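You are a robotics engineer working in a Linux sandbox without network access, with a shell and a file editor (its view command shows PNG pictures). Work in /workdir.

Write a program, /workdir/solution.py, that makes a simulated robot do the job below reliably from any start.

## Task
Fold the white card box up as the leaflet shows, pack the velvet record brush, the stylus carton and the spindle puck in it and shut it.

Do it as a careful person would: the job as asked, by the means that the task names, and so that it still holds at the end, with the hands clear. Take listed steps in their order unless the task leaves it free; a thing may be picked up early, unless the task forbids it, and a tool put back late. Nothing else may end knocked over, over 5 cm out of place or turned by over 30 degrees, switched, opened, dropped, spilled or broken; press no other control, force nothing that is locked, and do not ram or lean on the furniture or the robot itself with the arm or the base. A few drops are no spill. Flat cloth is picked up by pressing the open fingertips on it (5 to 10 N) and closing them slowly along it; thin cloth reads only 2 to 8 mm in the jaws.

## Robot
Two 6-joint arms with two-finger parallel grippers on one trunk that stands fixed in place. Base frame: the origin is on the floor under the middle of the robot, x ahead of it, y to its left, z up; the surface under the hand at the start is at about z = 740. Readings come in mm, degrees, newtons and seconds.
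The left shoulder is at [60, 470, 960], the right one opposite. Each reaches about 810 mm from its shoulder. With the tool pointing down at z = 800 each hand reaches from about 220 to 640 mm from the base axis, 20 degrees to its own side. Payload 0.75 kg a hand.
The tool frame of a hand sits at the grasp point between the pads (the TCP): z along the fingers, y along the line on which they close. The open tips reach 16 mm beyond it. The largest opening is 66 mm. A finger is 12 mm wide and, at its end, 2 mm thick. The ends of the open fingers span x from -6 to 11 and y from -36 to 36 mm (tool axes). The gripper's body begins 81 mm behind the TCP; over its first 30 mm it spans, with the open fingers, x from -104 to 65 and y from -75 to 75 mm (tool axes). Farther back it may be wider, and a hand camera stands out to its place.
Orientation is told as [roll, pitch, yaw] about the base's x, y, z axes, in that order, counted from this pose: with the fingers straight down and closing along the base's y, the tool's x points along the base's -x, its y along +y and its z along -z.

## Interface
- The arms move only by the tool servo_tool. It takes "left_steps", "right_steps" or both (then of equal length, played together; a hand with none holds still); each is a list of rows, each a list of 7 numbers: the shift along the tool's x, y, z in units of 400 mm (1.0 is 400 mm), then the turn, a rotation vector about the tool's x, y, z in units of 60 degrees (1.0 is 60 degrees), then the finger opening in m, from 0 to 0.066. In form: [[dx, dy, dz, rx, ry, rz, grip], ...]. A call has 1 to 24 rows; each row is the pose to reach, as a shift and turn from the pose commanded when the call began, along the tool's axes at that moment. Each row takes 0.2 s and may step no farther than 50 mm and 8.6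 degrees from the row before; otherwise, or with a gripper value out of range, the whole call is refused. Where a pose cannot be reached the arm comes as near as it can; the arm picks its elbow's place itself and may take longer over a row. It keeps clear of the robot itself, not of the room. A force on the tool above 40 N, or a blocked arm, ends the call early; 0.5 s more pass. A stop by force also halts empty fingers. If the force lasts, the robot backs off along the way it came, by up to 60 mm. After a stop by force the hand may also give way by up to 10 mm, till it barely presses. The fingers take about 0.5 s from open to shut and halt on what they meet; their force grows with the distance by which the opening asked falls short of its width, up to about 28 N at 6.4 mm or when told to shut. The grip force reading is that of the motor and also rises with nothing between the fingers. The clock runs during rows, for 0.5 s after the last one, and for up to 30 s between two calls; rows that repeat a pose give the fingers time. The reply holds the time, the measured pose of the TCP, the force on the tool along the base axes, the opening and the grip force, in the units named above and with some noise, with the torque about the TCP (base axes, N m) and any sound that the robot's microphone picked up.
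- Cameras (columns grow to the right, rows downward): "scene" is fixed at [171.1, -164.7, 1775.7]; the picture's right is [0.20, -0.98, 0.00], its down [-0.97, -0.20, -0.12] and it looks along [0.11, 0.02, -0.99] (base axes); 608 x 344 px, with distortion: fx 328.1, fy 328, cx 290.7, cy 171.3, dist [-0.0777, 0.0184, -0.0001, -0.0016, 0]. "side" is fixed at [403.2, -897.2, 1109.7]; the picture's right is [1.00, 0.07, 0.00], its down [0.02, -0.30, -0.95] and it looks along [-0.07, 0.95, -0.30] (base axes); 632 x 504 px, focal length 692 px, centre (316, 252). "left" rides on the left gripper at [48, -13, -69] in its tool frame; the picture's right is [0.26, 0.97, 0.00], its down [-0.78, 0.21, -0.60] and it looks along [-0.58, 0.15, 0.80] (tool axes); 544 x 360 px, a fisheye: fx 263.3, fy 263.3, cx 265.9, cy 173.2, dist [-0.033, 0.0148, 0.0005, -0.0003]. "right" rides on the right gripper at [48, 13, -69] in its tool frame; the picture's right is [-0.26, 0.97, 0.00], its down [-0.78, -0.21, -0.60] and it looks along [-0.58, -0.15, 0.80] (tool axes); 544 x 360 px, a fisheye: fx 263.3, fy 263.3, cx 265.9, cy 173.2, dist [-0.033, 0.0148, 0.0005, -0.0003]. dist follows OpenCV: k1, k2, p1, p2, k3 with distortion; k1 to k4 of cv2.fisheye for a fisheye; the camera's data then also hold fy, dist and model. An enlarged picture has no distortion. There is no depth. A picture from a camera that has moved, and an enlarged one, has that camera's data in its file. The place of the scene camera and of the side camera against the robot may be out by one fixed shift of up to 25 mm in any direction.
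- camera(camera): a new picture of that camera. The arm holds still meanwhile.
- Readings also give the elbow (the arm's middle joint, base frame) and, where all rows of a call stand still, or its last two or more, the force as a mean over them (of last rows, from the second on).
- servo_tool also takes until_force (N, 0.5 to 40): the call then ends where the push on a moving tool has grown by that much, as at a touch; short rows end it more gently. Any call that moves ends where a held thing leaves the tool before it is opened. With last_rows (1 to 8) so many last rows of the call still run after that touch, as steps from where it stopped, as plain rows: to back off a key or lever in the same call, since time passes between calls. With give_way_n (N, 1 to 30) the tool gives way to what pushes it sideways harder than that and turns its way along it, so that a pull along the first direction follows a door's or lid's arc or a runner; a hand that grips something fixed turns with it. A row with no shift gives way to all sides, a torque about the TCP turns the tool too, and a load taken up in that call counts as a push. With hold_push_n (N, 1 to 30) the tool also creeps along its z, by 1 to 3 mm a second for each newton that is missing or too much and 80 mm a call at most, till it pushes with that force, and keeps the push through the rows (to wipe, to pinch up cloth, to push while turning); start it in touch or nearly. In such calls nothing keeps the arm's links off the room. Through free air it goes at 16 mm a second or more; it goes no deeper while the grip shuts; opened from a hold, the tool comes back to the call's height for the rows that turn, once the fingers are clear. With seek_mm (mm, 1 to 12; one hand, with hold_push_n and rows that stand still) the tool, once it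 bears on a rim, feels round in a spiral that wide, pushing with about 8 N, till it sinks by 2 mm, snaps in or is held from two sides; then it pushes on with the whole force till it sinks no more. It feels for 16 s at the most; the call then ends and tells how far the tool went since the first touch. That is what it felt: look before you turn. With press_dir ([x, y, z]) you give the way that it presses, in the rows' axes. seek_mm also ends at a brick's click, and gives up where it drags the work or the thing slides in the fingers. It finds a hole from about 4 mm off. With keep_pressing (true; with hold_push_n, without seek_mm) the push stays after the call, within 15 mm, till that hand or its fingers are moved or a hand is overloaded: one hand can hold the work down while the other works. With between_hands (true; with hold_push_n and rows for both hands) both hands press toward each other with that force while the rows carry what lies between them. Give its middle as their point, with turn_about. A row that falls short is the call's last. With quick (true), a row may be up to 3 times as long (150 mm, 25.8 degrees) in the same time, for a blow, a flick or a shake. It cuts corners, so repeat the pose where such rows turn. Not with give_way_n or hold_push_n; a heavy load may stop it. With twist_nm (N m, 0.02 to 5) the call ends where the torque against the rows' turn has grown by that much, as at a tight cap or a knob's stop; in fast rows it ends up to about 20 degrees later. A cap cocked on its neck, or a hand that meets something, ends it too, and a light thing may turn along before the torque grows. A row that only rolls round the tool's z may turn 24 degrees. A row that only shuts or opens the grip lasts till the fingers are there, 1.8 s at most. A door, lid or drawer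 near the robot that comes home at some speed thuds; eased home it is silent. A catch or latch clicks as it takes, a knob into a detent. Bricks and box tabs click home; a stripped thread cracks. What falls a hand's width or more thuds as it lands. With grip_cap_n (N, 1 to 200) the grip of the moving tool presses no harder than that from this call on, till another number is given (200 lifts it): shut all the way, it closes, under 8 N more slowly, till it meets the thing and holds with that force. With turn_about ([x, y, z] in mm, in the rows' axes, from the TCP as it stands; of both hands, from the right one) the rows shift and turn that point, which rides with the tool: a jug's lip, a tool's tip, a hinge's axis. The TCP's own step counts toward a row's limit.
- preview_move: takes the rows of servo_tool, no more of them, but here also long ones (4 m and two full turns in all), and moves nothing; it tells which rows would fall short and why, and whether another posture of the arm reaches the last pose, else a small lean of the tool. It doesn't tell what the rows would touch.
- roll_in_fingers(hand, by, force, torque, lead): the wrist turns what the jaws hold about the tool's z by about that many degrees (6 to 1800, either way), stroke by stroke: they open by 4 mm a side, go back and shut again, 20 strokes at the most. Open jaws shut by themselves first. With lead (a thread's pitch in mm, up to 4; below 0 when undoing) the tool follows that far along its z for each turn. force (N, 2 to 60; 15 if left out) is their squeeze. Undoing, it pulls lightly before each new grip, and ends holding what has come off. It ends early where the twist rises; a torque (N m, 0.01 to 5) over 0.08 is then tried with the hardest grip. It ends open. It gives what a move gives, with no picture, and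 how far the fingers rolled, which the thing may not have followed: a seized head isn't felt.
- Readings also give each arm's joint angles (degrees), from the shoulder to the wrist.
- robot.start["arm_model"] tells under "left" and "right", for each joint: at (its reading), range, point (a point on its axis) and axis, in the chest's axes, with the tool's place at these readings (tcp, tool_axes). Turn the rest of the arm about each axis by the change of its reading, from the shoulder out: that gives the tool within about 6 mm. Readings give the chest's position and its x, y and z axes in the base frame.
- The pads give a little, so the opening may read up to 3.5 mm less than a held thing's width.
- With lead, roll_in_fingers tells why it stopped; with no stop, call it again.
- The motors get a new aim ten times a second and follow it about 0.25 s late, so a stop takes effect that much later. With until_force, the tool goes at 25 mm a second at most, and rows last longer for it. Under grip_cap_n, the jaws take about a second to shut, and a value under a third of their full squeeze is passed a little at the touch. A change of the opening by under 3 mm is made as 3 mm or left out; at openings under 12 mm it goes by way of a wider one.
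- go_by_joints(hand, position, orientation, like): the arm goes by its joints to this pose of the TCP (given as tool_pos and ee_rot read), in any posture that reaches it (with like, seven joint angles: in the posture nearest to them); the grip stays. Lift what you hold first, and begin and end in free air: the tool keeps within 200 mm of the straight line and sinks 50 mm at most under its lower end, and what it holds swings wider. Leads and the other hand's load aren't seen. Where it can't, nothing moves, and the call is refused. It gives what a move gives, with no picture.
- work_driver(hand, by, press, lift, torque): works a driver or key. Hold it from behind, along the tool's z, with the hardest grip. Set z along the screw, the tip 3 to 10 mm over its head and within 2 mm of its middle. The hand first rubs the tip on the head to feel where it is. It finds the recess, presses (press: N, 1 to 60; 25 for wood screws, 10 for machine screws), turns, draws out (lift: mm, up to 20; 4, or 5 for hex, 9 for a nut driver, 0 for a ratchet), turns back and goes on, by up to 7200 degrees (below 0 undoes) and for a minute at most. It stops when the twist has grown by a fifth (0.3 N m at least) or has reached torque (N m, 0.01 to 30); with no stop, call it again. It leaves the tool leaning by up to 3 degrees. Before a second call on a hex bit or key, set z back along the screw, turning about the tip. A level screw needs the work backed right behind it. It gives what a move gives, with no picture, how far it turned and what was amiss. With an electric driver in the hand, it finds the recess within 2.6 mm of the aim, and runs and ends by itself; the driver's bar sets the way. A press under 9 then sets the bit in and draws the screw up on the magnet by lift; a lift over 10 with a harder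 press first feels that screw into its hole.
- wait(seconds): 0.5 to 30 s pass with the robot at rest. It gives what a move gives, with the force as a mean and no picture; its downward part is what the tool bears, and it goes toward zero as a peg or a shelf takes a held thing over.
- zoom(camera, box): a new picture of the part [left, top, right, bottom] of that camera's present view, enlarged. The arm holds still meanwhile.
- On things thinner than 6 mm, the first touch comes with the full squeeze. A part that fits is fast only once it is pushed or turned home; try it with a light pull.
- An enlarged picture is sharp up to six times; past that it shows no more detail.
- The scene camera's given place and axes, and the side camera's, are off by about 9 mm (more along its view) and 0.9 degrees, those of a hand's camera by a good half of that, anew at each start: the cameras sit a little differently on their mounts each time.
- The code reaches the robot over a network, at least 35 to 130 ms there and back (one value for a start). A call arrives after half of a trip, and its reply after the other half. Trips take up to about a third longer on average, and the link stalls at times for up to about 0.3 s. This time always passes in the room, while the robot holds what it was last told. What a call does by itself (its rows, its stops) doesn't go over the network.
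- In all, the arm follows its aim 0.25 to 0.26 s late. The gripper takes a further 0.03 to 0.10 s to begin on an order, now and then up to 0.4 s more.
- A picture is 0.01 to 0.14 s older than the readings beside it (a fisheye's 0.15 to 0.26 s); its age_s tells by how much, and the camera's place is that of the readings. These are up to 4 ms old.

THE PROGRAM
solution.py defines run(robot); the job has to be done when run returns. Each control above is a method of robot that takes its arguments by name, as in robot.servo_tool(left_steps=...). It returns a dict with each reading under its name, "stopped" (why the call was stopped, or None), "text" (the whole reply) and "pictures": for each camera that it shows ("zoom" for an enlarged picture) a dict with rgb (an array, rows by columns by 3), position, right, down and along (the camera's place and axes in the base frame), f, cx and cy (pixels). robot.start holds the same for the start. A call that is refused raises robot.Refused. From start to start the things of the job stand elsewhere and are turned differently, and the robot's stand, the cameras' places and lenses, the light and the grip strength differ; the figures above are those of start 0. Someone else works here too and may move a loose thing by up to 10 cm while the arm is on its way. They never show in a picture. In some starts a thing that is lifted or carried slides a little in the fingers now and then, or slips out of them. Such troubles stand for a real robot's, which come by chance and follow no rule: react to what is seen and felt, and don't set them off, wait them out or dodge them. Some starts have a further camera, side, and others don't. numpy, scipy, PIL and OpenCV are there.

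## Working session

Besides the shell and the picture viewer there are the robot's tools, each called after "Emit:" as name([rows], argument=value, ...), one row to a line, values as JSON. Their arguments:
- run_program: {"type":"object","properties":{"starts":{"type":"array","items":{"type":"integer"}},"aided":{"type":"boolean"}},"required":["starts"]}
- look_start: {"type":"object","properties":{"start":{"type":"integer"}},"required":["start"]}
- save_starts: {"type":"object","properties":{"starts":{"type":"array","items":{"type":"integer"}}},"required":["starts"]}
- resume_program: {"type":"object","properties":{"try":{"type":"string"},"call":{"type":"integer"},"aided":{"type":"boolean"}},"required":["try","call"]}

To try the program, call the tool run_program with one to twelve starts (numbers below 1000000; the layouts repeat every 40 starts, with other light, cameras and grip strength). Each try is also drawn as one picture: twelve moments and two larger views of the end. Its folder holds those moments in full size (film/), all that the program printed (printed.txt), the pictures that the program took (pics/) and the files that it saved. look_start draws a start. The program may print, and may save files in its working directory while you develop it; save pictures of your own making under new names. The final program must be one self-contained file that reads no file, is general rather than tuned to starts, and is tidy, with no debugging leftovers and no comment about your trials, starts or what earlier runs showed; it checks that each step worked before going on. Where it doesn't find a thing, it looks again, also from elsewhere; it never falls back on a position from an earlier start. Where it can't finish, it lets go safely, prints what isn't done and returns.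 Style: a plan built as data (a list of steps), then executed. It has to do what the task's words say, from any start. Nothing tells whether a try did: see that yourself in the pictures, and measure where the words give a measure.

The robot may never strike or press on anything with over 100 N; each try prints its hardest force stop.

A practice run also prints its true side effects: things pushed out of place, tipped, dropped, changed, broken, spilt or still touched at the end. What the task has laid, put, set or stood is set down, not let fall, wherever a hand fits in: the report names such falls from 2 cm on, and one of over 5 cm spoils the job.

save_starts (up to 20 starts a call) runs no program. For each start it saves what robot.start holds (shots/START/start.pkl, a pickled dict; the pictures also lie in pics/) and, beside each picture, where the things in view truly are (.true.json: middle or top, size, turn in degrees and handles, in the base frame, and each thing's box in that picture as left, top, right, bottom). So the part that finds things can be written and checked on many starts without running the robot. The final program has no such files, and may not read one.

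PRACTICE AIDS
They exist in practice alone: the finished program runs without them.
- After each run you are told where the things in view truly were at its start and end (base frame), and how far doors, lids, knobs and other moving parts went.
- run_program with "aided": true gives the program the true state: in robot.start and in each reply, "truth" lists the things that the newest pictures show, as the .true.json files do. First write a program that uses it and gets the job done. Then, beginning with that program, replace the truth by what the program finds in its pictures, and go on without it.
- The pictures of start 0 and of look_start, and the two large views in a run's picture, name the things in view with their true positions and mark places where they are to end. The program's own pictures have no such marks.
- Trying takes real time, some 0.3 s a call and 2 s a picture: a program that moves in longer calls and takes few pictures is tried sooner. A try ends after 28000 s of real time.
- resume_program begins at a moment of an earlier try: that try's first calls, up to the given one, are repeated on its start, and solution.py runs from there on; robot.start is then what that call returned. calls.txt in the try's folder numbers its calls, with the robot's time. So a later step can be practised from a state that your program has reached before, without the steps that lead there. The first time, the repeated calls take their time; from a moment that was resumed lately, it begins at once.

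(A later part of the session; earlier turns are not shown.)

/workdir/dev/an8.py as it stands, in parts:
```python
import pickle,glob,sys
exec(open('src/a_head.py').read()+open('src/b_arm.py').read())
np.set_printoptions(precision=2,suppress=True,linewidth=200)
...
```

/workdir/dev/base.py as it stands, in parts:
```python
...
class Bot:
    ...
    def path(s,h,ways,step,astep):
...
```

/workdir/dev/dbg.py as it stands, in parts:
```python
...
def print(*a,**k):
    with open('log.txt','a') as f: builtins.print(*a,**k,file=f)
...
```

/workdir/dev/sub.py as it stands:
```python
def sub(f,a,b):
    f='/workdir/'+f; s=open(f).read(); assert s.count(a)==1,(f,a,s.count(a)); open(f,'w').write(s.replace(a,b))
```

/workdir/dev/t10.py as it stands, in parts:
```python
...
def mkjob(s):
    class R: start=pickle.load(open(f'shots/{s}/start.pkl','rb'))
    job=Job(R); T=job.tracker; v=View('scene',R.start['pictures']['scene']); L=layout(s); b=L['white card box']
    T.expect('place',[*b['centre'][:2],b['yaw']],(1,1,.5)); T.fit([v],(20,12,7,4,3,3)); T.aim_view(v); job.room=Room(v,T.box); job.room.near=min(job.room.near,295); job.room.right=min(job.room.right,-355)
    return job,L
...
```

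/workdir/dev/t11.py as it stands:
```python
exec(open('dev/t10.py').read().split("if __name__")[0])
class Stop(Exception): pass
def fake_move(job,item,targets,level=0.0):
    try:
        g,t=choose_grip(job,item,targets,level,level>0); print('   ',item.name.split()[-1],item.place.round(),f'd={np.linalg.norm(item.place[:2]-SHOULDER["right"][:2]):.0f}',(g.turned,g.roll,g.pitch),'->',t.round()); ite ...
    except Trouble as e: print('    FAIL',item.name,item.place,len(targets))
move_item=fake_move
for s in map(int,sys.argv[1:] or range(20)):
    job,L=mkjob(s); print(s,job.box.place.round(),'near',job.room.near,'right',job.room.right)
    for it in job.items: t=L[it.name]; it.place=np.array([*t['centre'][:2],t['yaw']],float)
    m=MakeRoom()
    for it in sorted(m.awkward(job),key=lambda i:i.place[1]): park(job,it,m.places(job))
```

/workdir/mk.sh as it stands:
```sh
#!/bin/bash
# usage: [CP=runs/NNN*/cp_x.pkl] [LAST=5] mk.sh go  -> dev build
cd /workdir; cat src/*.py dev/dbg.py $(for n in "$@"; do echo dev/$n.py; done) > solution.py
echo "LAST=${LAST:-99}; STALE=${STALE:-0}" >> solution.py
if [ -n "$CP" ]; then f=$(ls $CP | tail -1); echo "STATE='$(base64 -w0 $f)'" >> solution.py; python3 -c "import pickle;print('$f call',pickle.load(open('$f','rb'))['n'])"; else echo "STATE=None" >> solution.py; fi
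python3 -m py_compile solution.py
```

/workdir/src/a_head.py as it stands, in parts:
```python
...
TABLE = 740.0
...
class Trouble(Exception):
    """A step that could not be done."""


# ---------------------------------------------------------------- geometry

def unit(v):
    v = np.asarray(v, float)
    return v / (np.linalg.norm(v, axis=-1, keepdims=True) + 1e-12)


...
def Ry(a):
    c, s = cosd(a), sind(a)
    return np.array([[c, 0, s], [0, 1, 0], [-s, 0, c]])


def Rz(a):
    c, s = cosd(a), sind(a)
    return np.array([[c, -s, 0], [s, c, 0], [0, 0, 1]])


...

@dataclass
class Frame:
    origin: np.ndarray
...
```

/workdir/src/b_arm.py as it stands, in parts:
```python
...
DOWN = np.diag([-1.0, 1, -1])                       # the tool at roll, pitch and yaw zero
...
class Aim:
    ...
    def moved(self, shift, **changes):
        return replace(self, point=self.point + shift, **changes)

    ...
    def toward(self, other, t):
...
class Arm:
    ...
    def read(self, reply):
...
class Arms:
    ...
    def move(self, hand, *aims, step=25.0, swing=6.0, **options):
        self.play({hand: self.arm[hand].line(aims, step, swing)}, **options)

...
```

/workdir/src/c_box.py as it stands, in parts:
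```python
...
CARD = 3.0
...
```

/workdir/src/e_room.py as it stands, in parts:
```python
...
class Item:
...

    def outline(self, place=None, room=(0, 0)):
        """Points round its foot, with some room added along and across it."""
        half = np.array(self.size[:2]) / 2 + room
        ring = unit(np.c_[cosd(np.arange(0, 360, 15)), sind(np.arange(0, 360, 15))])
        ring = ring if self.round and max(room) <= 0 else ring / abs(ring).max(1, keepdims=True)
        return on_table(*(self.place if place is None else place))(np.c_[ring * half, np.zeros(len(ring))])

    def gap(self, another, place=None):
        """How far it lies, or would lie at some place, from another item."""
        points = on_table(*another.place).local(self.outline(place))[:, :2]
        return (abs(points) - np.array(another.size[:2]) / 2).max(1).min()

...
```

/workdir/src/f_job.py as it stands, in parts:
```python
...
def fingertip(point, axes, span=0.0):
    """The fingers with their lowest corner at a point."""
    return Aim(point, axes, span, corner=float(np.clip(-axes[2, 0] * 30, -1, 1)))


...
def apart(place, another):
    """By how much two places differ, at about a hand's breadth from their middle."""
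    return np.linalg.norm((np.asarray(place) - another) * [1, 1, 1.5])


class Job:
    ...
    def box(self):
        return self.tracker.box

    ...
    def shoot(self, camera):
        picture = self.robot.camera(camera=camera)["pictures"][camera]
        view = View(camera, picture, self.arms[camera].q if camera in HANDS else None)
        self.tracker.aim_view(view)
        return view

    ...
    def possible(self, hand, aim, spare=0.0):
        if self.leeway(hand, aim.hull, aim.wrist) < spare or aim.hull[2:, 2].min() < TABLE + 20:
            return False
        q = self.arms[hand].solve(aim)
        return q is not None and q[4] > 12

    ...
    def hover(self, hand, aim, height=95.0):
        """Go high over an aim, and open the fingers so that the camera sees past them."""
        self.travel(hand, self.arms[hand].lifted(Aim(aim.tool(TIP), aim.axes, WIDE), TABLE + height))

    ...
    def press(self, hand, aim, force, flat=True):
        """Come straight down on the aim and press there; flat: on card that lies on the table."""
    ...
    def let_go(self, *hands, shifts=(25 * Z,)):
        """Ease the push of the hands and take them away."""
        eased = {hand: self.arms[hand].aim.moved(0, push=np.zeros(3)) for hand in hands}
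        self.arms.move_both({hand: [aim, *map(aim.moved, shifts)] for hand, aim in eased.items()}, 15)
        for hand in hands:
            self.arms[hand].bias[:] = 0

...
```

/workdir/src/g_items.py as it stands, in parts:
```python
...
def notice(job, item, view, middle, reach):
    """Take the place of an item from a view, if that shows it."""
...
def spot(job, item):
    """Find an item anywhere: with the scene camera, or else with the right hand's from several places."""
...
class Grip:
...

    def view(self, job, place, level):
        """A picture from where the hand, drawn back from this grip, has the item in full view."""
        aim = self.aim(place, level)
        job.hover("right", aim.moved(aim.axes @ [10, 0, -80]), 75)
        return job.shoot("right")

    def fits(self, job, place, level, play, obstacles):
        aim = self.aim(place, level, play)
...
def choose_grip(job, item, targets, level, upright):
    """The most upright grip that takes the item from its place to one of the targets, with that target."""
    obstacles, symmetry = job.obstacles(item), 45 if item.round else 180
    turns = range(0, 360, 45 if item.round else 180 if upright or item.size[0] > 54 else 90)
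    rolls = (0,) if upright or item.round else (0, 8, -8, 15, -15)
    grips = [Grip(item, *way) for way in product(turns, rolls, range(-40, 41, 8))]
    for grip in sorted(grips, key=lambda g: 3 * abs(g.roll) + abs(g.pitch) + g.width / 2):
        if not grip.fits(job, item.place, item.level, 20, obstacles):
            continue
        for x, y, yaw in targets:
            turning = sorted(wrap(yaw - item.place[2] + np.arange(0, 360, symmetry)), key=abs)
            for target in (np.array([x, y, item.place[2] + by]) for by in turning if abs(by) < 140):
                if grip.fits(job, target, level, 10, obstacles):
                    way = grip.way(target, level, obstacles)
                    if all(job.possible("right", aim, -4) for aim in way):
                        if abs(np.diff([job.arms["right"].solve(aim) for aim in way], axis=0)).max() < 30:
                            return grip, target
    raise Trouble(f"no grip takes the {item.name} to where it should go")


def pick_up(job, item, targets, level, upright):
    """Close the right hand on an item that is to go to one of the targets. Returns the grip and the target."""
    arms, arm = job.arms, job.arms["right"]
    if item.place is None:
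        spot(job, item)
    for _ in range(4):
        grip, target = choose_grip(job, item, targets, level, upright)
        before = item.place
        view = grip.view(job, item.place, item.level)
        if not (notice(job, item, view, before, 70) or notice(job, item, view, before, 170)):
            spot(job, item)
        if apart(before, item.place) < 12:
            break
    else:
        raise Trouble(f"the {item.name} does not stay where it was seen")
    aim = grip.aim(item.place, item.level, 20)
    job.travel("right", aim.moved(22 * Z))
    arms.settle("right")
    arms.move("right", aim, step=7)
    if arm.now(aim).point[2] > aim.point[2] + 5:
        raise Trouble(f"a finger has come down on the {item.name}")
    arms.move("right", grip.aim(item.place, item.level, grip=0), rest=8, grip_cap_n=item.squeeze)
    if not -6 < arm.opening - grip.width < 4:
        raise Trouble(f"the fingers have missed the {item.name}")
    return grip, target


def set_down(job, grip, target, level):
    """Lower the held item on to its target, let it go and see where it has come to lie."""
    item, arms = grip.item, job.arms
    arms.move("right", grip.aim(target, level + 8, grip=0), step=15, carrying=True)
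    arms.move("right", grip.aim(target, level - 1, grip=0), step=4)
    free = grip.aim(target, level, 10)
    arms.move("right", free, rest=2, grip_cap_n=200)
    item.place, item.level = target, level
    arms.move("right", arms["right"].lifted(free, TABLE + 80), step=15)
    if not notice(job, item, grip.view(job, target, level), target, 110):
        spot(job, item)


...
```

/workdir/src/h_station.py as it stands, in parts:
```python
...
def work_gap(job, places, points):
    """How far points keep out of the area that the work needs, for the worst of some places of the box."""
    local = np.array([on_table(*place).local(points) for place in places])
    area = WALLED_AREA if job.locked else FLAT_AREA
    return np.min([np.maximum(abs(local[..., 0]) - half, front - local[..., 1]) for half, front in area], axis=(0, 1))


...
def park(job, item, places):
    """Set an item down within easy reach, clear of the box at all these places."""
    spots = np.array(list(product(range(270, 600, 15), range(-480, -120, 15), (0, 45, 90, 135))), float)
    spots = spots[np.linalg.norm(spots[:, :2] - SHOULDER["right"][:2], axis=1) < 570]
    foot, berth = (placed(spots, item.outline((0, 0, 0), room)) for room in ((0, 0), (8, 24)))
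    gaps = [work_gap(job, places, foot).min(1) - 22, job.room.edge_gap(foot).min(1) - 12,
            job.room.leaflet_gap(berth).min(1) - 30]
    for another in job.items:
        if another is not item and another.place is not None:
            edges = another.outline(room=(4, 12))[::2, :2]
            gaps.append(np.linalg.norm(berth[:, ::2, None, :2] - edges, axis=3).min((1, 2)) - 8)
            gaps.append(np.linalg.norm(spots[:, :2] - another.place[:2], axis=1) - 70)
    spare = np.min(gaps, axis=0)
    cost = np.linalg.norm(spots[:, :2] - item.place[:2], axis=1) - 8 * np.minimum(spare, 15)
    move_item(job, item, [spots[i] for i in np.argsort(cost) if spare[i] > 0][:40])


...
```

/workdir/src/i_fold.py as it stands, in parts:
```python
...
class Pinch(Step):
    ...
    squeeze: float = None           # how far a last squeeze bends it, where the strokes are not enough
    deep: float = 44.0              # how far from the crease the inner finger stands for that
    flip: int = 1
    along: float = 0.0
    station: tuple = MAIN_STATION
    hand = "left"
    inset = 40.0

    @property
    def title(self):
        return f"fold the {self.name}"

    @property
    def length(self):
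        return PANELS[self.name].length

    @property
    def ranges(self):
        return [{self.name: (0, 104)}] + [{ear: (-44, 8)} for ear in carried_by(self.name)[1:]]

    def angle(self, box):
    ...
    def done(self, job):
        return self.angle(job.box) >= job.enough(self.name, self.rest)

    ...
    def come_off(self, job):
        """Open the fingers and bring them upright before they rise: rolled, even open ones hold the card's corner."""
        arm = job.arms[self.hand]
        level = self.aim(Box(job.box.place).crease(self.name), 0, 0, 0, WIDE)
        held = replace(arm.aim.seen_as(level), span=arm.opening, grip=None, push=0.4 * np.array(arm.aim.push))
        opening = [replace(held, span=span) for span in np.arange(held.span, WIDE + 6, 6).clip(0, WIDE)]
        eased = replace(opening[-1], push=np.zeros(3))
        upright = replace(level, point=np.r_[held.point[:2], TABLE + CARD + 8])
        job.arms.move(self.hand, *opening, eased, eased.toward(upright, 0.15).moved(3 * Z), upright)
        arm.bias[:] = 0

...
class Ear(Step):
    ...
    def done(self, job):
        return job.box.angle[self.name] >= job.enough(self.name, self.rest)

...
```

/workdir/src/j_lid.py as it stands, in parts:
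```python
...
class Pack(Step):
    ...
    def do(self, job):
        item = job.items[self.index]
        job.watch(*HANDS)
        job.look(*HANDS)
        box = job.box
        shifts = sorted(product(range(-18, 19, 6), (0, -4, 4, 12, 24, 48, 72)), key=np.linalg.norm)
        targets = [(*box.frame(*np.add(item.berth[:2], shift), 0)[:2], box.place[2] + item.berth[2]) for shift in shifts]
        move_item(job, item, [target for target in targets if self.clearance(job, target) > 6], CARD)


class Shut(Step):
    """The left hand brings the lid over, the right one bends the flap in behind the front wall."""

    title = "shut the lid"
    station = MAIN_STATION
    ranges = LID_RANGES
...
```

```bash
cd /workdir && python3 - <<'E'
from PIL import Image
import glob
ims=[]
for s in (3,6,16,11,15,2):
    f=glob.glob(f'shots/{s}/pics/*scene.png')[0]; ims.append(Image.open(f).convert('RGB'))
w,h=ims[0].size
M=Image.new('RGB',(2*608,3*344))
for i,im in enumerate(ims): M.paste(im.resize((608,344)),((i%2)*608,(i//2)*344))
M.save('pics/a.png')
E
```

```text
(no output)
```

View /workdir/pics/a.png

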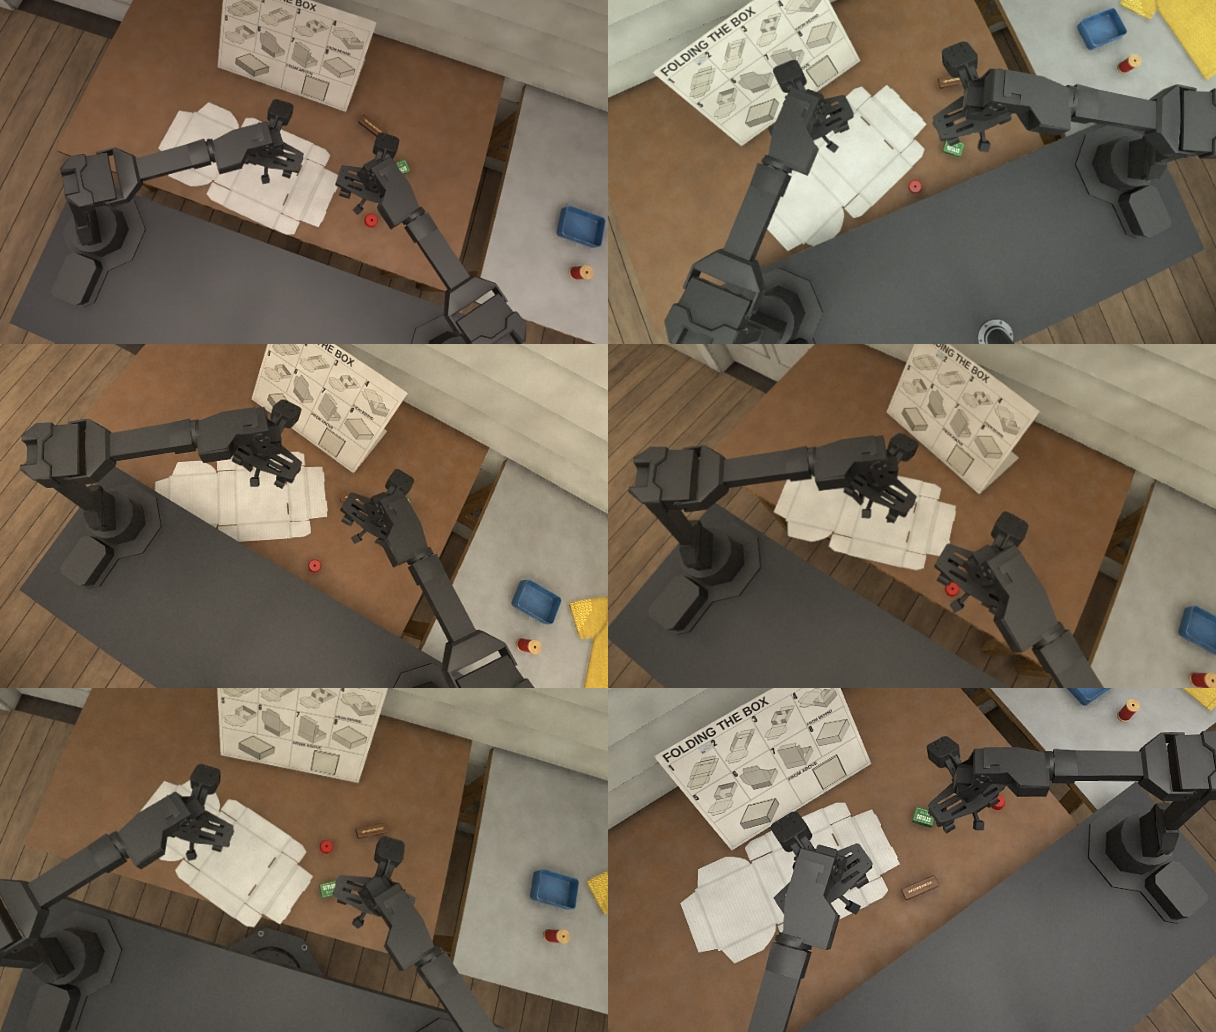

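```bash
cd /workdir && for r in runs/06[1-8]*; do echo "== $r"; grep -E "While trying|> grip|FAILED" $r/log.txt | cut -c1-170 | head -14; done 2>&1 | head -120
```

```text
== runs/061_start8
> grip stylus carton 0 0 0 [ 312.5 -272.     0. ] -> [ 285. -270.   90.] 0.0s
While trying to fold the back wall and the lid up: the box is not seen where it should be
> grip velvet record brush 0 0 0 [ 429.6 -365.7  -63.4] -> [404.7   2.    0.5] 0.0s
> grip stylus carton 0 0 0 [ 284. -266.   90.] -> [375.2 -39.1  90.5] 0.0s
> grip spindle puck 0 0 0 [ 528. -239.    0.] -> [434.9 -40.  -89.5] 0.0s
== runs/062_start1
> grip spindle puck 0 0 0 [ 400. -224.    0.] -> [ 300. -270.    0.] 0.0s
While trying to make room for folding: stopped in row 8 (right hand): the held thing left the tool; the commanded pose is now the measured one
> grip spindle puck 0 0 0 [ 368.5 -250.5    0. ] -> [ 300. -270.    0.] 0.0s
> grip velvet record brush 0 0 0 [425.5 -63.   47.7] -> [ 570. -225.   45.] 0.0s
> grip stylus carton 90 0 -24 [567.3 -50.6 -43.4] -> [ 510. -315.    0.] 0.0s
> grip velvet record brush 0 0 0 [ 574.8 -224.3   44.3] -> [403.2   7.3 176.4] 0.0s
> grip stylus carton 0 0 0 [ 507.3 -315.1   -2. ] -> [376.5 -39.1  86.3] 0.0s
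> grip spindle puck 0 0 0 [ 303.  -269.5    0. ] -> [436.1 -43.1  86.3] 0.0s
== runs/062_start3
> grip stylus carton 0 0 0 [ 512.9 -229.4  -50.2] -> [ 510. -270.  -90.] 0.0s
> grip spindle puck 0 0 0 [ 341. -195.    0.] -> [ 300. -270.    0.] 0.0s
While trying to make room for folding: the fingers have missed the spindle puck
> grip velvet record brush 0 0 -32 [ 610.2 -119.7   68.6] -> [ 555. -210.   45.] 0.0s
> grip velvet record brush 0 0 -32 [ 610.2 -119.7   68.8] -> [ 555. -210.   45.] 0.0s
> grip velvet record brush 0 0 -32 [ 610.3 -119.7   68.6] -> [ 555. -210.   45.] 0.0s
> grip velvet record brush 0 0 -32 [ 610.2 -119.7   68.8] -> [ 555. -210.   45.] 0.0s
While trying to make room for folding: the velvet record brush does not stay where it was seen
> grip velvet record brush 0 0 -32 [ 610.3 -119.7   68.8] -> [ 555. -210.   45.] 0.0s
> grip velvet record brush 0 0 -32 [ 610.2 -119.7   68.8] -> [ 555. -210.   45.] 0.0s
> grip velvet record brush 0 0 -32 [ 610.2 -119.7   68.6] -> [ 555. -210.   45.] 0.0s
> grip velvet record brush 0 0 -32 [ 610.2 -119.7   68.6] -> [ 555. -210.   45.] 0.0s
While trying to make room for folding: the velvet record brush does not stay where it was seen
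> grip velvet record brush 0 0 -32 [ 610.2 -119.7   68.6] -> [ 555. -210.   45.] 0.0s
== runs/062_start6
> grip velvet record brush 0 0 0 [ 450.9 -184.9   80.4] -> [ 540. -270.   45.] 0.0s
> grip stylus carton 0 0 8 [ 271.9 -107.8   50.2] -> [ 270. -285.  -45.] 0.0s
> grip spindle puck 180 0 -16 [211.8  33.8   0. ] -> [ 270. -210.    0.] 0.0s
> grip velvet record brush 0 0 0 [ 541.3 -269.3   44.3] -> [416.5 -13.2   0.2] 0.0s
> grip stylus carton 0 0 8 [ 268.3 -282.2  -45. ] -> [386.7 -67.3 -89.9] 0.0s
> grip spindle puck 0 0 0 [ 272.  -209.5    0. ] -> [446.6 -67.3 -89.9] 0.0s
== runs/063_start0
> grip stylus carton 0 0 0 [ 413.4 -326.2   85.4] -> [ 420. -360.    0.] 0.0s
> grip spindle puck 180 0 -16 [ 233.5 -303.5    0. ] -> [ 270. -360.  -45.] 0.0s
While trying to fold the left side: stopped in row 2 (left hand): the force on the tool passed its limit at 40 N (the readings are from after the stop); the commanded pos
While trying to fold the left side: the box is not seen where it should be
While trying to fold the left side: the box is not seen where it should be
While trying to fold the left side: the box is not seen where it should be
While trying to fold the left side: the box is not seen where it should be
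While trying to fold the left side: the box is not seen where it should be
#### FAILED 5
== runs/063_start2
While trying to calibrate the left hand: the left hand does not reach [544. 166. 903.]
> grip stylus carton 0 0 0 [ 431.5 -135.1   38.7] -> [ 510. -270.   90.] 0.0s
> grip velvet record brush 0 0 0 [288.5 -18.5  79. ] -> [ 270. -255.    0.] 0.0s
#### FAILED 13
== runs/063_start3
> grip stylus carton 0 0 0 [ 512.8 -229.3  -50.2] -> [ 510. -270.  -90.] 0.0s
> grip spindle puck 0 0 0 [ 341. -195.    0.] -> [ 300. -270.    0.] 0.0s
> grip velvet record brush 0 0 -32 [ 610.  -119.1   68.4] -> [ 585. -330.   45.] 0.0s
While trying to fold the right side: stopped in row 2 (left hand): the force on the tool passed its limit at 40 N (the readings are from after the stop); the commanded po
> grip stylus carton 0 0 0 [ 506.  -271.5  -90. ] -> [ 480. -345.    0.] 0.0s
While trying to fold the left wing: stopped in row 2 (left hand): the force on the tool passed its limit at 44 N (the readings are from after the stop); the commanded pos
While trying to fold the back wall and the lid up: stopped in row 17 (left hand): the force on the tool passed its limit at 40 N (the readings are from after the stop); t
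While trying to fold the back wall and the lid up: stopped in row 19 (left hand): the force on the tool passed its limit at 40 N (the readings are from after the stop); t
While trying to fold the back wall and the lid up: the box is not seen where it should be
While trying to fold the back wall and the lid up: stopped in row 18 (left hand): the force on the tool passed its limit at 40 N (the readings are from after the stop); t
#### FAILED 15
== runs/063_start4
> grip spindle puck 0 0 0 [ 348.5 -243.     0. ] -> [ 405. -345.    0.] 0.0s
> grip velvet record brush 0 0 0 [ 300.1 -325.8  -34.5] -> [397.8   6.   -0.1] 0.0s
> grip stylus carton 0 0 0 [ 568.1 -199.   -80.5] -> [379.4 -36.1 -90.1] 0.0s
> grip spindle puck 0 0 0 [ 403. -344.    0.] -> [439.9 -35.9  89.9] 0.0s
== runs/063_start5
> grip spindle puck 0 0 0 [ 442. -187.    0.] -> [ 435. -345.    0.] 0.0s
While trying to make room for folding: no grip takes the velvet record brush to where it should go
While trying to make room for folding: no grip takes the velvet record brush to where it should go
While trying to make room for folding: no grip takes the velvet record brush to where it should go
While trying to make room for folding: no grip takes the velvet record brush to where it should go
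While trying to make room for folding: no grip takes the velvet record brush to where it should go
While trying to make room for folding: no grip takes the velvet record brush to where it should go
#### FAILED 3
== runs/063_start7
> grip stylus carton 0 0 0 [ 344.1 -188.   -72.9] -> [ 300. -270.  -90.] 0.0s
> grip velvet record brush 0 0 -24 [ 568.8 -136.7  -33.7] -> [ 570. -225.   45.] 0.0s
> grip velvet record brush 0 0 0 [ 569.7 -225.3   44.2] -> [406.7   3.8 180.1] 0.0s
> grip stylus carton 0 0 0 [ 300.5 -269.   -90. ] -> [382.7 -50.3 -89.9] 0.0s
While trying to pack the stylus carton: the box has been moved
> grip stylus carton 0 0 0 [ 298.  -268.5  -90. ] -> [382.9 -50.2 -89.9] 0.0s
While trying to pack the stylus carton: the box has been moved
> grip stylus carton 0 0 0 [ 299.  -267.5  -90. ] -> [382.9 -50.5 -89.9] 0.0s
While trying to pack the stylus carton: the box has been moved
> grip stylus carton 0 0 0 [ 298.5 -268.   -90. ] -> [382.8 -50.4 -89.9] 0.0s
While trying to pack the stylus carton: the box has been moved
> grip stylus carton 0 0 0 [ 297.5 -267.5  -90. ] -> [383.  -50.6 -89.9] 0.0s
While trying to pack the stylus carton: the box has been moved
> grip stylus carton 0 0 0 [ 296. -268.  -90.] -> [382.9 -50.3 -89.9] 0.0s
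== runs/064_start7
While trying to fold the back wall and the lid up: the box is not seen where it should be
While trying to fold the back wall and the lid up: the box is not seen where it should be
While trying to fold the back wall and the lid up: the box is not seen where it should be
While trying to fold the back wall and the lid up: the box is not seen where it should be
While trying to fold the back wall and the lid up: the box is not seen where it should be
#### FAILED 15
== runs/065_start7
== runs/066_start7
== runs/067_start7
== runs/068_start7
> grip velvet record brush 0 0 0 [ 569.7 -225.3   44.2] -> [411.7   1.7 178.8] 0.0s
> grip stylus carton 0 0 0 [ 300.5 -269.   -90. ] -> [381.  -39.9 -91.2] 0.0s
> grip spindle puck 0 0 0 [ 413. -347.    0.] -> [441.  -40.9  88.8] 0.0s
```

```bash
cd /workdir && cat dev/off.py | head -30; python3 - <<'E'
exec(open('dev/off.py').read())
import glob,zlib,io,pickle
for f in sorted(glob.glob('runs/06[23]*/cp_0.pkl')):
    st=pickle.load(open(f,'rb'))
    class Un(pickle.Unpickler):
        def persistent_load(s,k): return None if k=='robot' else globals()[k]
    job,t=Un(io.BytesIO(zlib.decompress(st['z']))).load(); print(f,job.room.near,job.room.right)
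E
```

```text
# offline helpers
import glob,pickle,json,time,sys
for f in sorted(glob.glob('src/*.py')): exec(open(f).read())
np.set_printoptions(precision=2,suppress=True,linewidth=200)
def overlay(T,view,box=None,scale=2,win=3):
    box=box or T.box; r=Rims(view,box); o=cv2.resize(np.clip(view.rgb,0,255).astype(np.uint8)[:,:,::-1],None,fx=scale,fy=scale)
    off,found=view.nearest_edges(r.pixels,r.normals,win)
    for p,d,f in zip(r.pixels,off,found): cv2.circle(o,tuple(map(int,(p+.5)*scale)),1,(0,200,0) if f and abs(d)<1.3 else (0,0,255),-1)
    return o
def grid(I,cols,out='pics/a.png'):
    H=max(i.shape[0] for i in I); W=max(i.shape[1] for i in I); I=[cv2.copyMakeBorder(i,0,H-i.shape[0],0,W-i.shape[1],0) for i in I]
    while len(I)%cols: I.append(I[0]*0)
    cv2.imwrite(out,np.vstack([np.hstack(I[k:k+cols]) for k in range(0,len(I),cols)]))
def qof(r,h): return Arm(h,r).q
def loadpic(f):
    d=json.load(open(f+'.json')); d=d.get('camera',d) if isinstance(d.get('camera'),dict) else d
    d['rgb']=cv2.imread(f+'.png')[:,:,::-1].copy(); return d
def q_from_cam(h,pic):
    s=1 if h=='left' else -1
    M=Rotation.from_matrix(np.array([[s*.256,-.7756,-.577],[.9667,s*.2054,s*.153],[0,-.5968,.8024]])).as_matrix()
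    R=np.array([pic[k] for k in('right','down','along')]).T@M.T; R=Rotation.from_matrix(R).as_matrix()
    return inverse(h,np.array(pic['position'])-R@[47.8,-s*12.8,-69.2],R)
runs/062_start1/cp_0.pkl 234.0 -354.0
runs/062_start3/cp_0.pkl 228.0 -468.0
runs/062_start6/cp_0.pkl 195.0 -369.0
runs/063_start0/cp_0.pkl 204.0 -513.0
runs/063_start2/cp_0.pkl 231.0 -447.0
runs/063_start3/cp_0.pkl 228.0 -468.0
runs/063_start4/cp_0.pkl 204.0 -492.0
runs/063_start5/cp_0.pkl 234.0 -456.0
runs/063_start7/cp_0.pkl 198.0 -456.0
```

```bash
cd /workdir && cp -r src bak/src_068 && cat dev/sub.py && python3 - <<'E'
import sys; sys.path.insert(0,'dev')
from sub import sub
sub('src/a_head.py','''    """A step that could not be done."""
''','''    """A step that could not be done."""


class NoGrip(Trouble):
    """An item that lies where the fingers cannot take it."""
''')
sub('src/e_room.py','''    def outline(self, place=None, room=(0, 0)):''','''    @property
    def top(self):
        return np.r_[self.place[:2], TABLE + self.level + self.size[2]]

    def outline(self, place=None, room=(0, 0)):''')
sub('src/g_items.py','''@dataclass
class Grip:''','''def sight(job, item, aim):
    """Find an item with the right hand drawn back from an aim at it. Returns whether it lies where it was expected."""
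    before = item.place
    job.hover("right", aim.moved(aim.axes @ [10, 0, -80]), 75)
    view = job.shoot("right")
    if not (notice(job, item, view, before, 70) or notice(job, item, view, before, 170)):
        spot(job, item)
    return apart(before, item.place) < 12


@dataclass
class Grip:''')
sub('src/g_items.py','''    def view(self, job, place, level):
        """A picture from where the hand, drawn back from this grip, has the item in full view."""
        aim = self.aim(place, level)
        job.hover("right", aim.moved(aim.axes @ [10, 0, -80]), 75)
        return job.shoot("right")

''','')
sub('src/g_items.py','raise Trouble(f"no grip takes','raise NoGrip(f"no grip takes')
sub('src/g_items.py','''        before = item.place
        view = grip.view(job, item.place, item.level)
        if not (notice(job, item, view, before, 70) or notice(job, item, view, before, 170)):
            spot(job, item)
        if apart(before, item.place) < 12:
            break
''','''        if sight(job, item, grip.aim(item.place, item.level)):
            break
''')
sub('src/g_items.py','''    if not notice(job, item, grip.view(job, target, level), target, 110):
        spot(job, item)
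''','''    sight(job, item, grip.aim(target, level))
''')
open('src/g_items.py','a').write('''

def drag(job, item, goal):
    """Press on top of an item and draw it some way toward a goal, past what else lies there."""
    obstacles, way = job.obstacles(item), np.r_[goal[:2] - item.place[:2], 0]

    def clearance(shift):
        return min(np.linalg.norm(item.outline(item.place + shift)[:, None, :2] - obstacles[:, :2], axis=2).min(), 15)

    shift = max((Rz(by) @ unit(way) * min(np.linalg.norm(way), 60) for by in (0, 25, -25, 50, -50)), key=clearance)
    for lean, heading in product(range(0, 49, 6), range(0, 360, 30)):
        aim = fingertip(item.top, Rz(heading) @ Ry(-lean) @ DOWN)
        if all(job.possible("right", end, 3) and end.gap(obstacles) > 3 for end in (aim, aim.moved(shift))):
            break
    else:
        raise Trouble(f"the {item.name} is out of reach")
    if sight(job, item, aim):
        job.press("right", replace(aim, point=item.top), item.squeeze, flat=False)
        held = job.arms["right"].aim
        job.arms.move("right", held.moved(shift, push=held.push + 0.4 * item.squeeze * unit(shift)), step=6, rest=2)
        job.let_go("right")
        item.place = item.place + shift
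        sight(job, item, aim.moved(shift))
''')
sub('src/h_station.py','gaps = [work_gap(job, places, foot).min(1) - 22,','gaps = [work_gap(job, places, foot).min(1) - 25,')
sub('src/h_station.py','''    move_item(job, item, [spots[i] for i in np.argsort(cost) if spare[i] > 0][:40])
''','''    targets = [spots[i] for i in np.argsort(cost + 1000 * (spare < 0)) if spare[i] > -8][:40]
    if not targets:
        raise Trouble(f"there is no room to set the {item.name} aside")
    for _ in range(3):
        try:
            return move_item(job, item, targets)
        except NoGrip:
            drag(job, item, targets[0])
''')
sub('src/j_lid.py','''        move_item(job, item, [target for target in targets if self.clearance(job, target) > 6], CARD)
''','''        try:
            move_item(job, item, [target for target in targets if self.clearance(job, target) > 6], CARD)
        except NoGrip:
            if item.level:
                drag(job, item, targets[0])
            else:
                park(job, item, [box.place])
''')
sub('src/i_fold.py','''        job.arms.move(self.hand, *opening, eased, eased.toward(upright, 0.15).moved(3 * Z), upright)
''','''        job.arms.move(self.hand, *opening, rest=0)
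        job.arms.move(self.hand, eased, eased.toward(upright, 0.15).moved(3 * Z), upright, grip_cap_n=200)
''')
sub('dev/t10.py','min(job.room.near,295)','min(job.room.near,240)')
sub('dev/t11.py',"""    except Trouble as e: print('    FAIL',item.name,item.place,len(targets))
""","""    except Trouble as e: print('    FAIL',item.name,item.place,len(targets)); raise
def sight(job,item,aim): print('    drag aim',aim.point,aim.axes[:,2]); item.place=item.place+sys._getframe(1).f_locals['shift']; return False
""")
E
python3 dev/t11.py 2>&1 | grep -B3 -A3 -E "FAIL|Error|Trouble" | head -60
```

```text
def sub(f,a,b):
    f='/workdir/'+f; s=open(f).read(); assert s.count(a)==1,(f,a,s.count(a)); open(f,'w').write(s.replace(a,b))
5 [405.  69. -21.] near 234.0 right -438.0
    carton [ 493. -256.  -10.] d=483 (0, 0, 0) -> [ 525. -270.  -90.]
    puck [ 437. -193.  -76.] d=468 (0, 0, 0) -> [ 435. -345.  -90.]
    FAIL velvet record brush [603. -36. 124.] 40
    drag aim [603. -36. 760.] [ 0.51  0.29 -0.81]
    FAIL velvet record brush [599.51 -95.9  124.  ] 40
    drag aim [599.51 -95.9  760.  ] [ 0.35  0.2  -0.91]
    brush [ 596. -156.  124.] d=621 (0, -15, 0) -> [ 585. -345.   45.]
6 [373. 138.  21.] near 240 right -355
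    brush [ 451. -194.   78.] d=479 (0, 0, 0) -> [ 540. -270.   45.]
    carton [ 275. -112.   50.] d=418 (0, 0, 0) -> [ 300. -285.   90.]
    FAIL spindle puck [217.  30. 154.] 40
    drag aim [217.  30. 757.] [-0.21  0.   -0.98]
    puck [231. -28. 154.] d=473 (45, 0, -16) -> [ 270. -195.  135.]
7 [316. 110.  12.] near 207.0 right -355
```

```bash
cd /workdir && ./mk.sh go
```

```text
(no output)
```

Emit:
run_program(starts=[5,0,2], aided=true)

```text
start 5: the program ran to its end; ended at 1625 s after 721 calls; force stops 0; side effects: none; picture: runs/069_start5/film.png
truly, at the start (base frame, mm): white card box middle [405.0, 69.0, 741.0], turned -21.0 degrees; velvet record brush middle [603.0, -36.0, 750.0], turned 124.0 degrees; white card box inside top [405.0, 70.0, 743.0], turned -21.0 degrees; stylus carton middle [493.0, -256.0, 749.0], turned -10.0 degrees; spindle puck middle [437.0, -193.0, 748.0], turned -76.0 degrees; white card box left side middle [299.0, 110.0, 741.0], turned to -0.0 degrees (shut 90.0, open 0.0); white card box left front ear middle [260.0, 10.0, 741.0], turned to -0.0 degrees (shut 90.0, open 0.0); white card box right front ear middle [470.0, -73.0, 741.0], turned to -0.0 degrees (shut 90.0, open 0.0); white card box inner wall middle [343.0, -87.0, 741.0], turned to -0.0 degrees (shut 90.0, open 0.0); white card box wall top middle [354.0, -60.0, 741.0], turned to -0.0 degrees (shut 90.0, open 0.0); white card box front wall middle [365.0, -32.0, 741.0], turned to -0.0 degrees (shut 90.0, open 0.0); white card box left back ear middle [339.0, 210.0, 741.0], turned to 0.0 degrees (shut 90.0, open 0.0); white card box back wall middle [444.0, 169.0, 741.0], turned to -0.0 degrees (shut 90.0, open 0.0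); white card box right side middle [510.0, 27.0, 741.0], turned to -0.0 degrees (shut 90.0, open 0.0); white card box left lid wing middle [388.0, 306.0, 741.0], turned to 0.0 degrees (shut 90.0, open 0.0); white card box right back ear middle [549.0, 127.0, 741.0], turned to 0.0 degrees (shut 90.0, open 0.0)
truly, at the end (base frame, mm): white card box middle [422.0, -58.0, 741.0], turned -1.0 degrees; velvet record brush middle [418.0, -40.0, 753.0], turned 180.0 degrees; white card box inside top [422.0, -56.0, 743.0], turned -1.0 degrees; stylus carton middle [389.0, -89.0, 752.0], turned -91.0 degrees; spindle puck middle [449.0, -93.0, 751.0], turned -168.0 degrees; white card box wall top middle [421.0, -136.0, 795.0], turned to 84.1 degrees (shut 90.0, open 0.0); white card box left front ear middle [364.0, -135.0, 768.0], turned to 89.6 degrees (shut 90.0, open 0.0); white card box front wall middle [421.0, -139.0, 768.0], turned to 89.5 degrees (shut 90.0, open 0.0); white card box lid flap middle [421.0, -128.0, 776.0], turned to 88.3 degrees (shut 90.0, open 0.0); white card box inner wall middle [421.0, -132.0, 769.0], turned to 95.1 degrees (shut 90.0, open 0.0); white card box right front ear middle [478.0, -137.0, 768.0], turned to 89.6 degrees (shut 90.0, open 0.0); patching spool middle [396.0, -790.0, 767.0], turned -90.0 degrees; white card box left lid wing middle [340.0, -53.0, 776.0], turned to 89.3 degrees (shut 90.0, open 0.0); white card box left side middle [335.0, -56.0, 768.0], turned to 90.0 degrees (shut 90.0, open 0.0); white card box lid middle [422.0, -50.0, 796.0], turned to 91.2 degrees (shut 90.0, open 0.0)
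truly, parts that move: white card box left side turns from 90 (shut) to 0 (open) degrees: -0 at the start, -0 to 150 on the way, 90 at the end; white card box left front ear turns from 90 (shut) to 0 (open) degrees: -0 at the start, -41.4 to 159.6 on the way, 89.6 at the end; white card box right front ear turns from 90 (shut) to 0 (open) degrees: -0 at the start, -70.3 to 158.8 on the way, 89.6 at the end; white card box inner wall turns from 90 (shut) to 0 (open) degrees: -0 at the start, -0 to 109.6 on the way, 95.1 at the end; white card box wall top turns from 90 (shut) to 0 (open) degrees: -0 at the start, -0.1 to 97.7 on the way, 84.1 at the end; white card box front wall turns from 90 (shut) to 0 (open) degrees: -0 at the start, -0.1 to 90.5 on the way, 89.5 at the end; white card box left back ear turns from 90 (shut) to 0 (open) degrees: 0 at the start, -41.3 to 168.3 on the way, 89.5 at the end; white card box back wall turns from 90 (shut) to 0 (open) degrees: -0 at the start, -0.5 to 90.5 on the way, 87.5 at the end

start 0: the program ran to its end; ended at 1340 s after 545 calls; force stops 0; side effects: none; picture: runs/069_start0/film.png
truly, at the start (base frame, mm): white card box middle [299.0, -28.0, 741.0], turned 4.0 degrees; velvet record brush middle [555.0, -328.0, 750.0], turned -96.0 degrees; white card box inside top [299.0, -26.0, 743.0], turned 4.0 degrees; stylus carton middle [414.0, -326.0, 749.0], turned -95.0 degrees; spindle puck middle [236.0, -306.0, 748.0], turned -141.0 degrees; white card box right side middle [412.0, -21.0, 741.0], turned to -0.0 degrees (shut 90.0, open 0.0); white card box back wall middle [292.0, 80.0, 741.0], turned to -0.0 degrees (shut 90.0, open 0.0); white card box right back ear middle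 [405.0, 86.0, 741.0], turned to 0.0 degrees (shut 90.0, open 0.0); white card box right front ear middle [419.0, -128.0, 741.0], turned to -0.0 degrees (shut 90.0, open 0.0); white card box front wall middle [306.0, -136.0, 741.0], turned to -0.0 degrees (shut 90.0, open 0.0); white card box left side middle [186.0, -35.0, 741.0], turned to -0.0 degrees (shut 90.0, open 0.0); white card box wall top middle [308.0, -166.0, 741.0], turned to -0.0 degrees (shut 90.0, open 0.0); white card box left back ear middle [180.0, 72.0, 741.0], turned to 0.0 degrees (shut 90.0, open 0.0); white card box lid middle [286.0, 183.0, 741.0], turned to 0.0 degrees (shut 90.0, open 0.0); white card box right lid wing middle [388.0, 193.0, 741.0], turned to 0.0 degrees (shut 90.0, open 0.0); white card box inner wall middle [310.0, -195.0, 741.0], turned to -0.0 degrees (shut 90.0, open 0.0)
truly, at the end (base frame, mm): white card box middle [397.0, -7.0, 742.0], turned 0.0 degrees; velvet record brush middle [555.0, -328.0, 750.0], turned -96.0 degrees; white card box inside top [397.0, -5.0, 743.0], turned 0.0 degrees; stylus carton middle [419.0, -361.0, 749.0], turned -180.0 degrees; spindle puck middle [271.0, -375.0, 748.0], turned 173.0 degrees; white card box inner wall middle [397.0, -97.0, 800.0], turned to 71.1 degrees (shut 90.0, open 0.0); white card box right back ear middle [454.0, 70.0, 768.0], turned to 92.9 degrees (shut 90.0, open 0.0); white card box left back ear middle [339.0, 70.0, 768.0], turned to 92.5 degrees (shut 90.0, open 0.0); white card box back wall middle [397.0, 101.0, 741.0], turned to -0.0 degrees (shut 90.0, open 0.0); white card box wall top middle [397.0, -121.0, 787.0], turned to 34.3 degrees (shut 90.0, open 0.0); white card box front wall middle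 [397.0, -105.0, 763.0], turned to 52.1 degrees (shut 90.0, open 0.0); white card box right side middle [483.0, -7.0, 768.0], turned to 89.8 degrees (shut 90.0, open 0.0); white card box right front ear middle [454.0, -86.0, 768.0], turned to 88.9 degrees (shut 90.0, open 0.0); white card box left side middle [310.0, -7.0, 768.0], turned to 89.4 degrees (shut 90.0, open 0.0); white card box left front ear middle [340.0, -86.0, 768.0], turned to 87.5 degrees (shut 90.0, open 0.0); white card box lid middle [397.0, 204.0, 741.0], turned to -0.0 degrees (shut 90.0, open 0.0)
truly, parts that move: white card box right side turns from 90 (shut) to 0 (open) degrees: -0 at the start, -0 to 157.5 on the way, 89.8 at the end; white card box back wall turns from 90 (shut) to 0 (open) degrees: -0 at the start, -0.1 to 0.1 on the way, -0 at the end; white card box right back ear turns from 90 (shut) to 0 (open) degrees: 0 at the start, -68.9 to 168.3 on the way, 92.9 at the end; white card box right front ear turns from 90 (shut) to 0 (open) degrees: -0 at the start, -68.9 to 160.7 on the way, 88.9 at the end; white card box front wall turns from 90 (shut) to 0 (open) degrees: -0 at the start, -0.1 to 90.6 on the way, 52.1 at the end; white card box left side turns from 90 (shut) to 0 (open) degrees: -0 at the start, -0 to 149.8 on the way, 89.4 at the end; white card box wall top turns from 90 (shut) to 0 (open) degrees: -0 at the start, -0.1 to 60.6 on the way, 34.3 at the end; white card box left back ear turns from 90 (shut) to 0 (open) degrees: 0 at the start, -40.7 to 167.6 on the way, 92.5 at the end

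start 2: the program ran to its end; ended at 1238 s after 507 calls; force stops 0; side effects: care box lid is still touched; picture: runs/069_start2/film.png
truly, at the start (base frame, mm): white card box middle [474.0, 157.0, 741.0], turned -9.0 degrees; velvet record brush middle [285.0, -23.0, 750.0], turned -102.0 degrees; white card box inside top [475.0, 159.0, 743.0], turned -9.0 degrees; stylus carton middle [426.0, -140.0, 749.0], turned 38.0 degrees; spindle puck middle [349.0, -321.0, 748.0], turned -148.0 degrees; white card box inner wall middle [447.0, -8.0, 741.0], turned to -0.0 degrees (shut 90.0, open 0.0); white card box wall top middle [452.0, 21.0, 741.0], turned to -0.0 degrees (shut 90.0, open 0.0); white card box left front ear middle [345.0, 70.0, 741.0], turned to -0.0 degrees (shut 90.0, open 0.0); white card box left side middle [363.0, 176.0, 741.0], turned to -0.0 degrees (shut 90.0, open 0.0); white card box front wall middle [456.0, 50.0, 741.0], turned to -0.0 degrees (shut 90.0, open 0.0); white card box left back ear middle [381.0, 282.0, 741.0], turned to 0.0 degrees (shut 90.0, open 0.0); white card box right front ear middle [568.0, 32.0, 741.0], turned to -0.0 degrees (shut 90.0, open 0.0); white card box back wall middle [492.0, 264.0, 741.0], turned to -0.0 degrees (shut 90.0, open 0.0); white card box left lid wing middle [409.0, 386.0, 741.0], turned to 0.0 degrees (shut 90.0, open 0.0); white card box right side middle [586.0, 138.0, 741.0], turned to -0.0 degrees (shut 90.0, open 0.0); white card box lid middle [509.0, 366.0, 741.0], turned to 0.0 degrees (shut 90.0, open 0.0)
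truly, at the end (base frame, mm): white card box middle [468.0, 68.0, 1031.0], turned -12.0 degrees; velvet record brush middle [534.0, -262.0, 750.0], turned -136.0 degrees; white card box inside top [466.0, 70.0, 1032.0], turned -12.0 degrees; stylus carton middle [263.0, -274.0, 749.0], turned -1.0 degrees; spindle puck middle [349.0, -321.0, 748.0], turned -148.0 degrees; white card box left lid wing middle [420.0, 291.0, 967.0], turned to 36.5 degrees (shut 90.0, open 0.0); white card box lid middle [472.0, 279.0, 1050.0], turned to -2.4 degrees (shut 90.0, open 0.0); white card box lid flap middle [477.0, 377.0, 1058.0], turned to 0.3 degrees (shut 90.0, open 0.0); white card box back wall middle [468.0, 176.0, 1042.0], turned to -0.9 degrees (shut 90.0, open 0.0); white card box left back ear middle [419.0, 149.0, 999.0], turned to 92.5 degrees (shut 90.0, open 0.0); white card box right lid wing middle [488.0, 275.0, 1133.0], turned to 90.1 degrees (shut 90.0, open 0.0); white card box right back ear middle [468.0, 139.0, 1102.0], turned to 92.8 degrees (shut 90.0, open 0.0); white card box left side middle [407.0, 75.0, 965.0], turned to 90.0 degrees (shut 90.0, open 0.0); white card box left front ear middle [420.0, -6.0, 983.0], turned to 89.6 degrees (shut 90.0, open 0.0); white card box right side middle [480.0, 59.0, 1121.0], turned to 90.0 degrees (shut 90.0, open 0.0); white card box front wall middle [444.0, -14.0, 1034.0], turned to 89.6 degrees (shut 90.0, open 0.0)
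truly, parts that move: white card box inner wall turns from 90 (shut) to 0 (open) degrees: -0 at the start, -0 to 109.6 on the way, 99.4 at the end; white card box wall top turns from 90 (shut) to 0 (open) degrees: -0 at the start, -0.1 to 97.2 on the way, 79.7 at the end; white card box left front ear turns from 90 (shut) to 0 (open) degrees: -0 at the start, -37.7 to 159.5 on the way, 89.6 at the end; white card box left side turns from 90 (shut) to 0 (open) degrees: -0 at the start, -0 to 149 on the way, 90 at the end; white card box front wall turns from 90 (shut) to 0 (open) degrees: -0 at the start, -0.1 to 90.5 on the way, 89.6 at the end; white card box left back ear turns from 90 (shut) to 0 (open) degrees: 0 at the start, -37.6 to 168.2 on the way, 92.5 at the end; white card box right front ear turns from 90 (shut) to 0 (open) degrees: -0 at the start, -39.1 to 159.6 on the way, 89.6 at the end; white card box back wall turns from 90 (shut) to 0 (open) degrees: -0 at the start, -0.9 to 0.2 on the way, -0.9 at the end
```

```bash
cd /workdir && cat dev/sm.py | head -30; cat lg.sh; python3 dev/sm.py 069_start0 | cut -c1-230; python3 dev/sm.py 069_start2 | cut -c1-230
```

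```text
# compact per-step summary: python3 dev/sm.py RUNPREFIX [from [to]]
import sys,re,glob
KEY={4:['RS'],5:['LS'],6:['RFE'],7:['LFE'],8:['RBE'],9:['LBE'],10:['IW','WT'],11:['FW'],12:['RW'],13:['LW'],14:['FL'],15:['BW','LID'],19:['BW','LID']}
a=int(sys.argv[2]) if len(sys.argv)>2 else 0; b=int(sys.argv[3]) if len(sys.argv)>3 else 99
for d in sorted(glob.glob('runs/'+sys.argv[1]+'*')):
    print('=====',d); step=-1; out={}; T={}
    for l in open(d+'/log.txt'):
        m=re.match(r'#### (\d+) .*call (\d+)',l)
        if m: step=int(m[1]); out[step]=[f'{step}@{m[2]}']; peak={}; continue
        o=out.setdefault(step,[])
        if l.startswith('  '):
            for k,v in re.findall(r'(\w+)=(-?[\d.]+)(?= |$)',l): T[k]=float(v); peak[k]=max(peak.get(k,-99),float(v))
            m=re.search(r'box=\((.*?)\)',l)
            if m:
                T['box']=m[1]
                if abs(int(m[1].split(',')[-1]))>3: o.append('TILT'+m[1].split(',')[-1])
        elif l.startswith('*'):
            m=re.search(r'(ok|FAIL) (\d+)/(\d+)',l)
            if m[1]=='FAIL': o.append(f'<{l.split()[1]} FAIL {m[2]}/{m[3]}>')
            elif int(m[2])<.76*int(m[3]): o.append(f'<{l.split()[1]} weak {m[2]}/{m[3]}>')
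            ks=[k for k in KEY.get(step,[]) if k in peak]
            if ks: o.append('/'.join(f'{peak[k]:.0f}' for k in ks)+'>'+'/'.join(f'{T[k]:.0f}' for k in ks))
            for k,v,e in re.findall(r'(\w+)=(-?\d+)\(([-+]\d+)',l):
                if k in KEY.get(step,[]) and abs(int(e))>3 and k not in('WT','IW'): o.append(f'[{k}est{v}]')
            peak={}
        elif l.startswith('> slide'): o.append('slide')
        elif l.startswith('> grip'): o.append('g:'+re.sub(r' +',',',re.search(r'(brush|carton|puck) \S+ \S+ \S+',l)[0]))
        elif l.startswith('+'):
            if 'not seen' in l: o.append('unseen:'+l.split()[4]+l.split()[3])
        elif l.startswith('!!'): o.append('slip' if 'left the tool' in l else 'click' if 'click' in l else '!!'+l[3:90].strip())
#!/bin/bash
# lg.sh RUN [step-from [step-to]]  -> log; B=1 brief (no move lines)
cd /workdir; f=$(ls -d runs/$1* | tail -1)/log.txt
awk -v a=${2:-0} -v b=${3:-99} '/^#### [0-9]/{s=$2} s>=a&&s<=b' $f | { [ -n "$B" ] && grep -v '^  [0-9]' || cat; } | sed -E 's/\[ +/[/g; s/ +/ /g; s/:[0-9]+//g' | cut -c1-${W:-170}
===== runs/069_start0
1@6 <22 weak 82/113> | 3@45 g:carton,0,0,0 g:puck,180,0,-16 | 4@71 slide 35>14 64>30 slip 92>48 136>71 154>93 | 5@154 slide 36>14 66>31 97>48 136>70 148>90 | 6@229 slide 94>46 161>89 | 7@269 95>46 158>88 | 8@292 92>45 168>93 | 9@3
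===== runs/069_start2
3@45 g:carton,0,0,0 {the fingers have missed the stylus carton} g:carton,0,0,0 g:brush,0,0,0 | 4@90 slide 34>12 64>30 93>47 137>71 145>90 | 5@164 36>13 62>29 91>47 137>70 148>89 | 6@221 slide 95>47 160>88 | 7@258 93>46 160>88 | 8@
```

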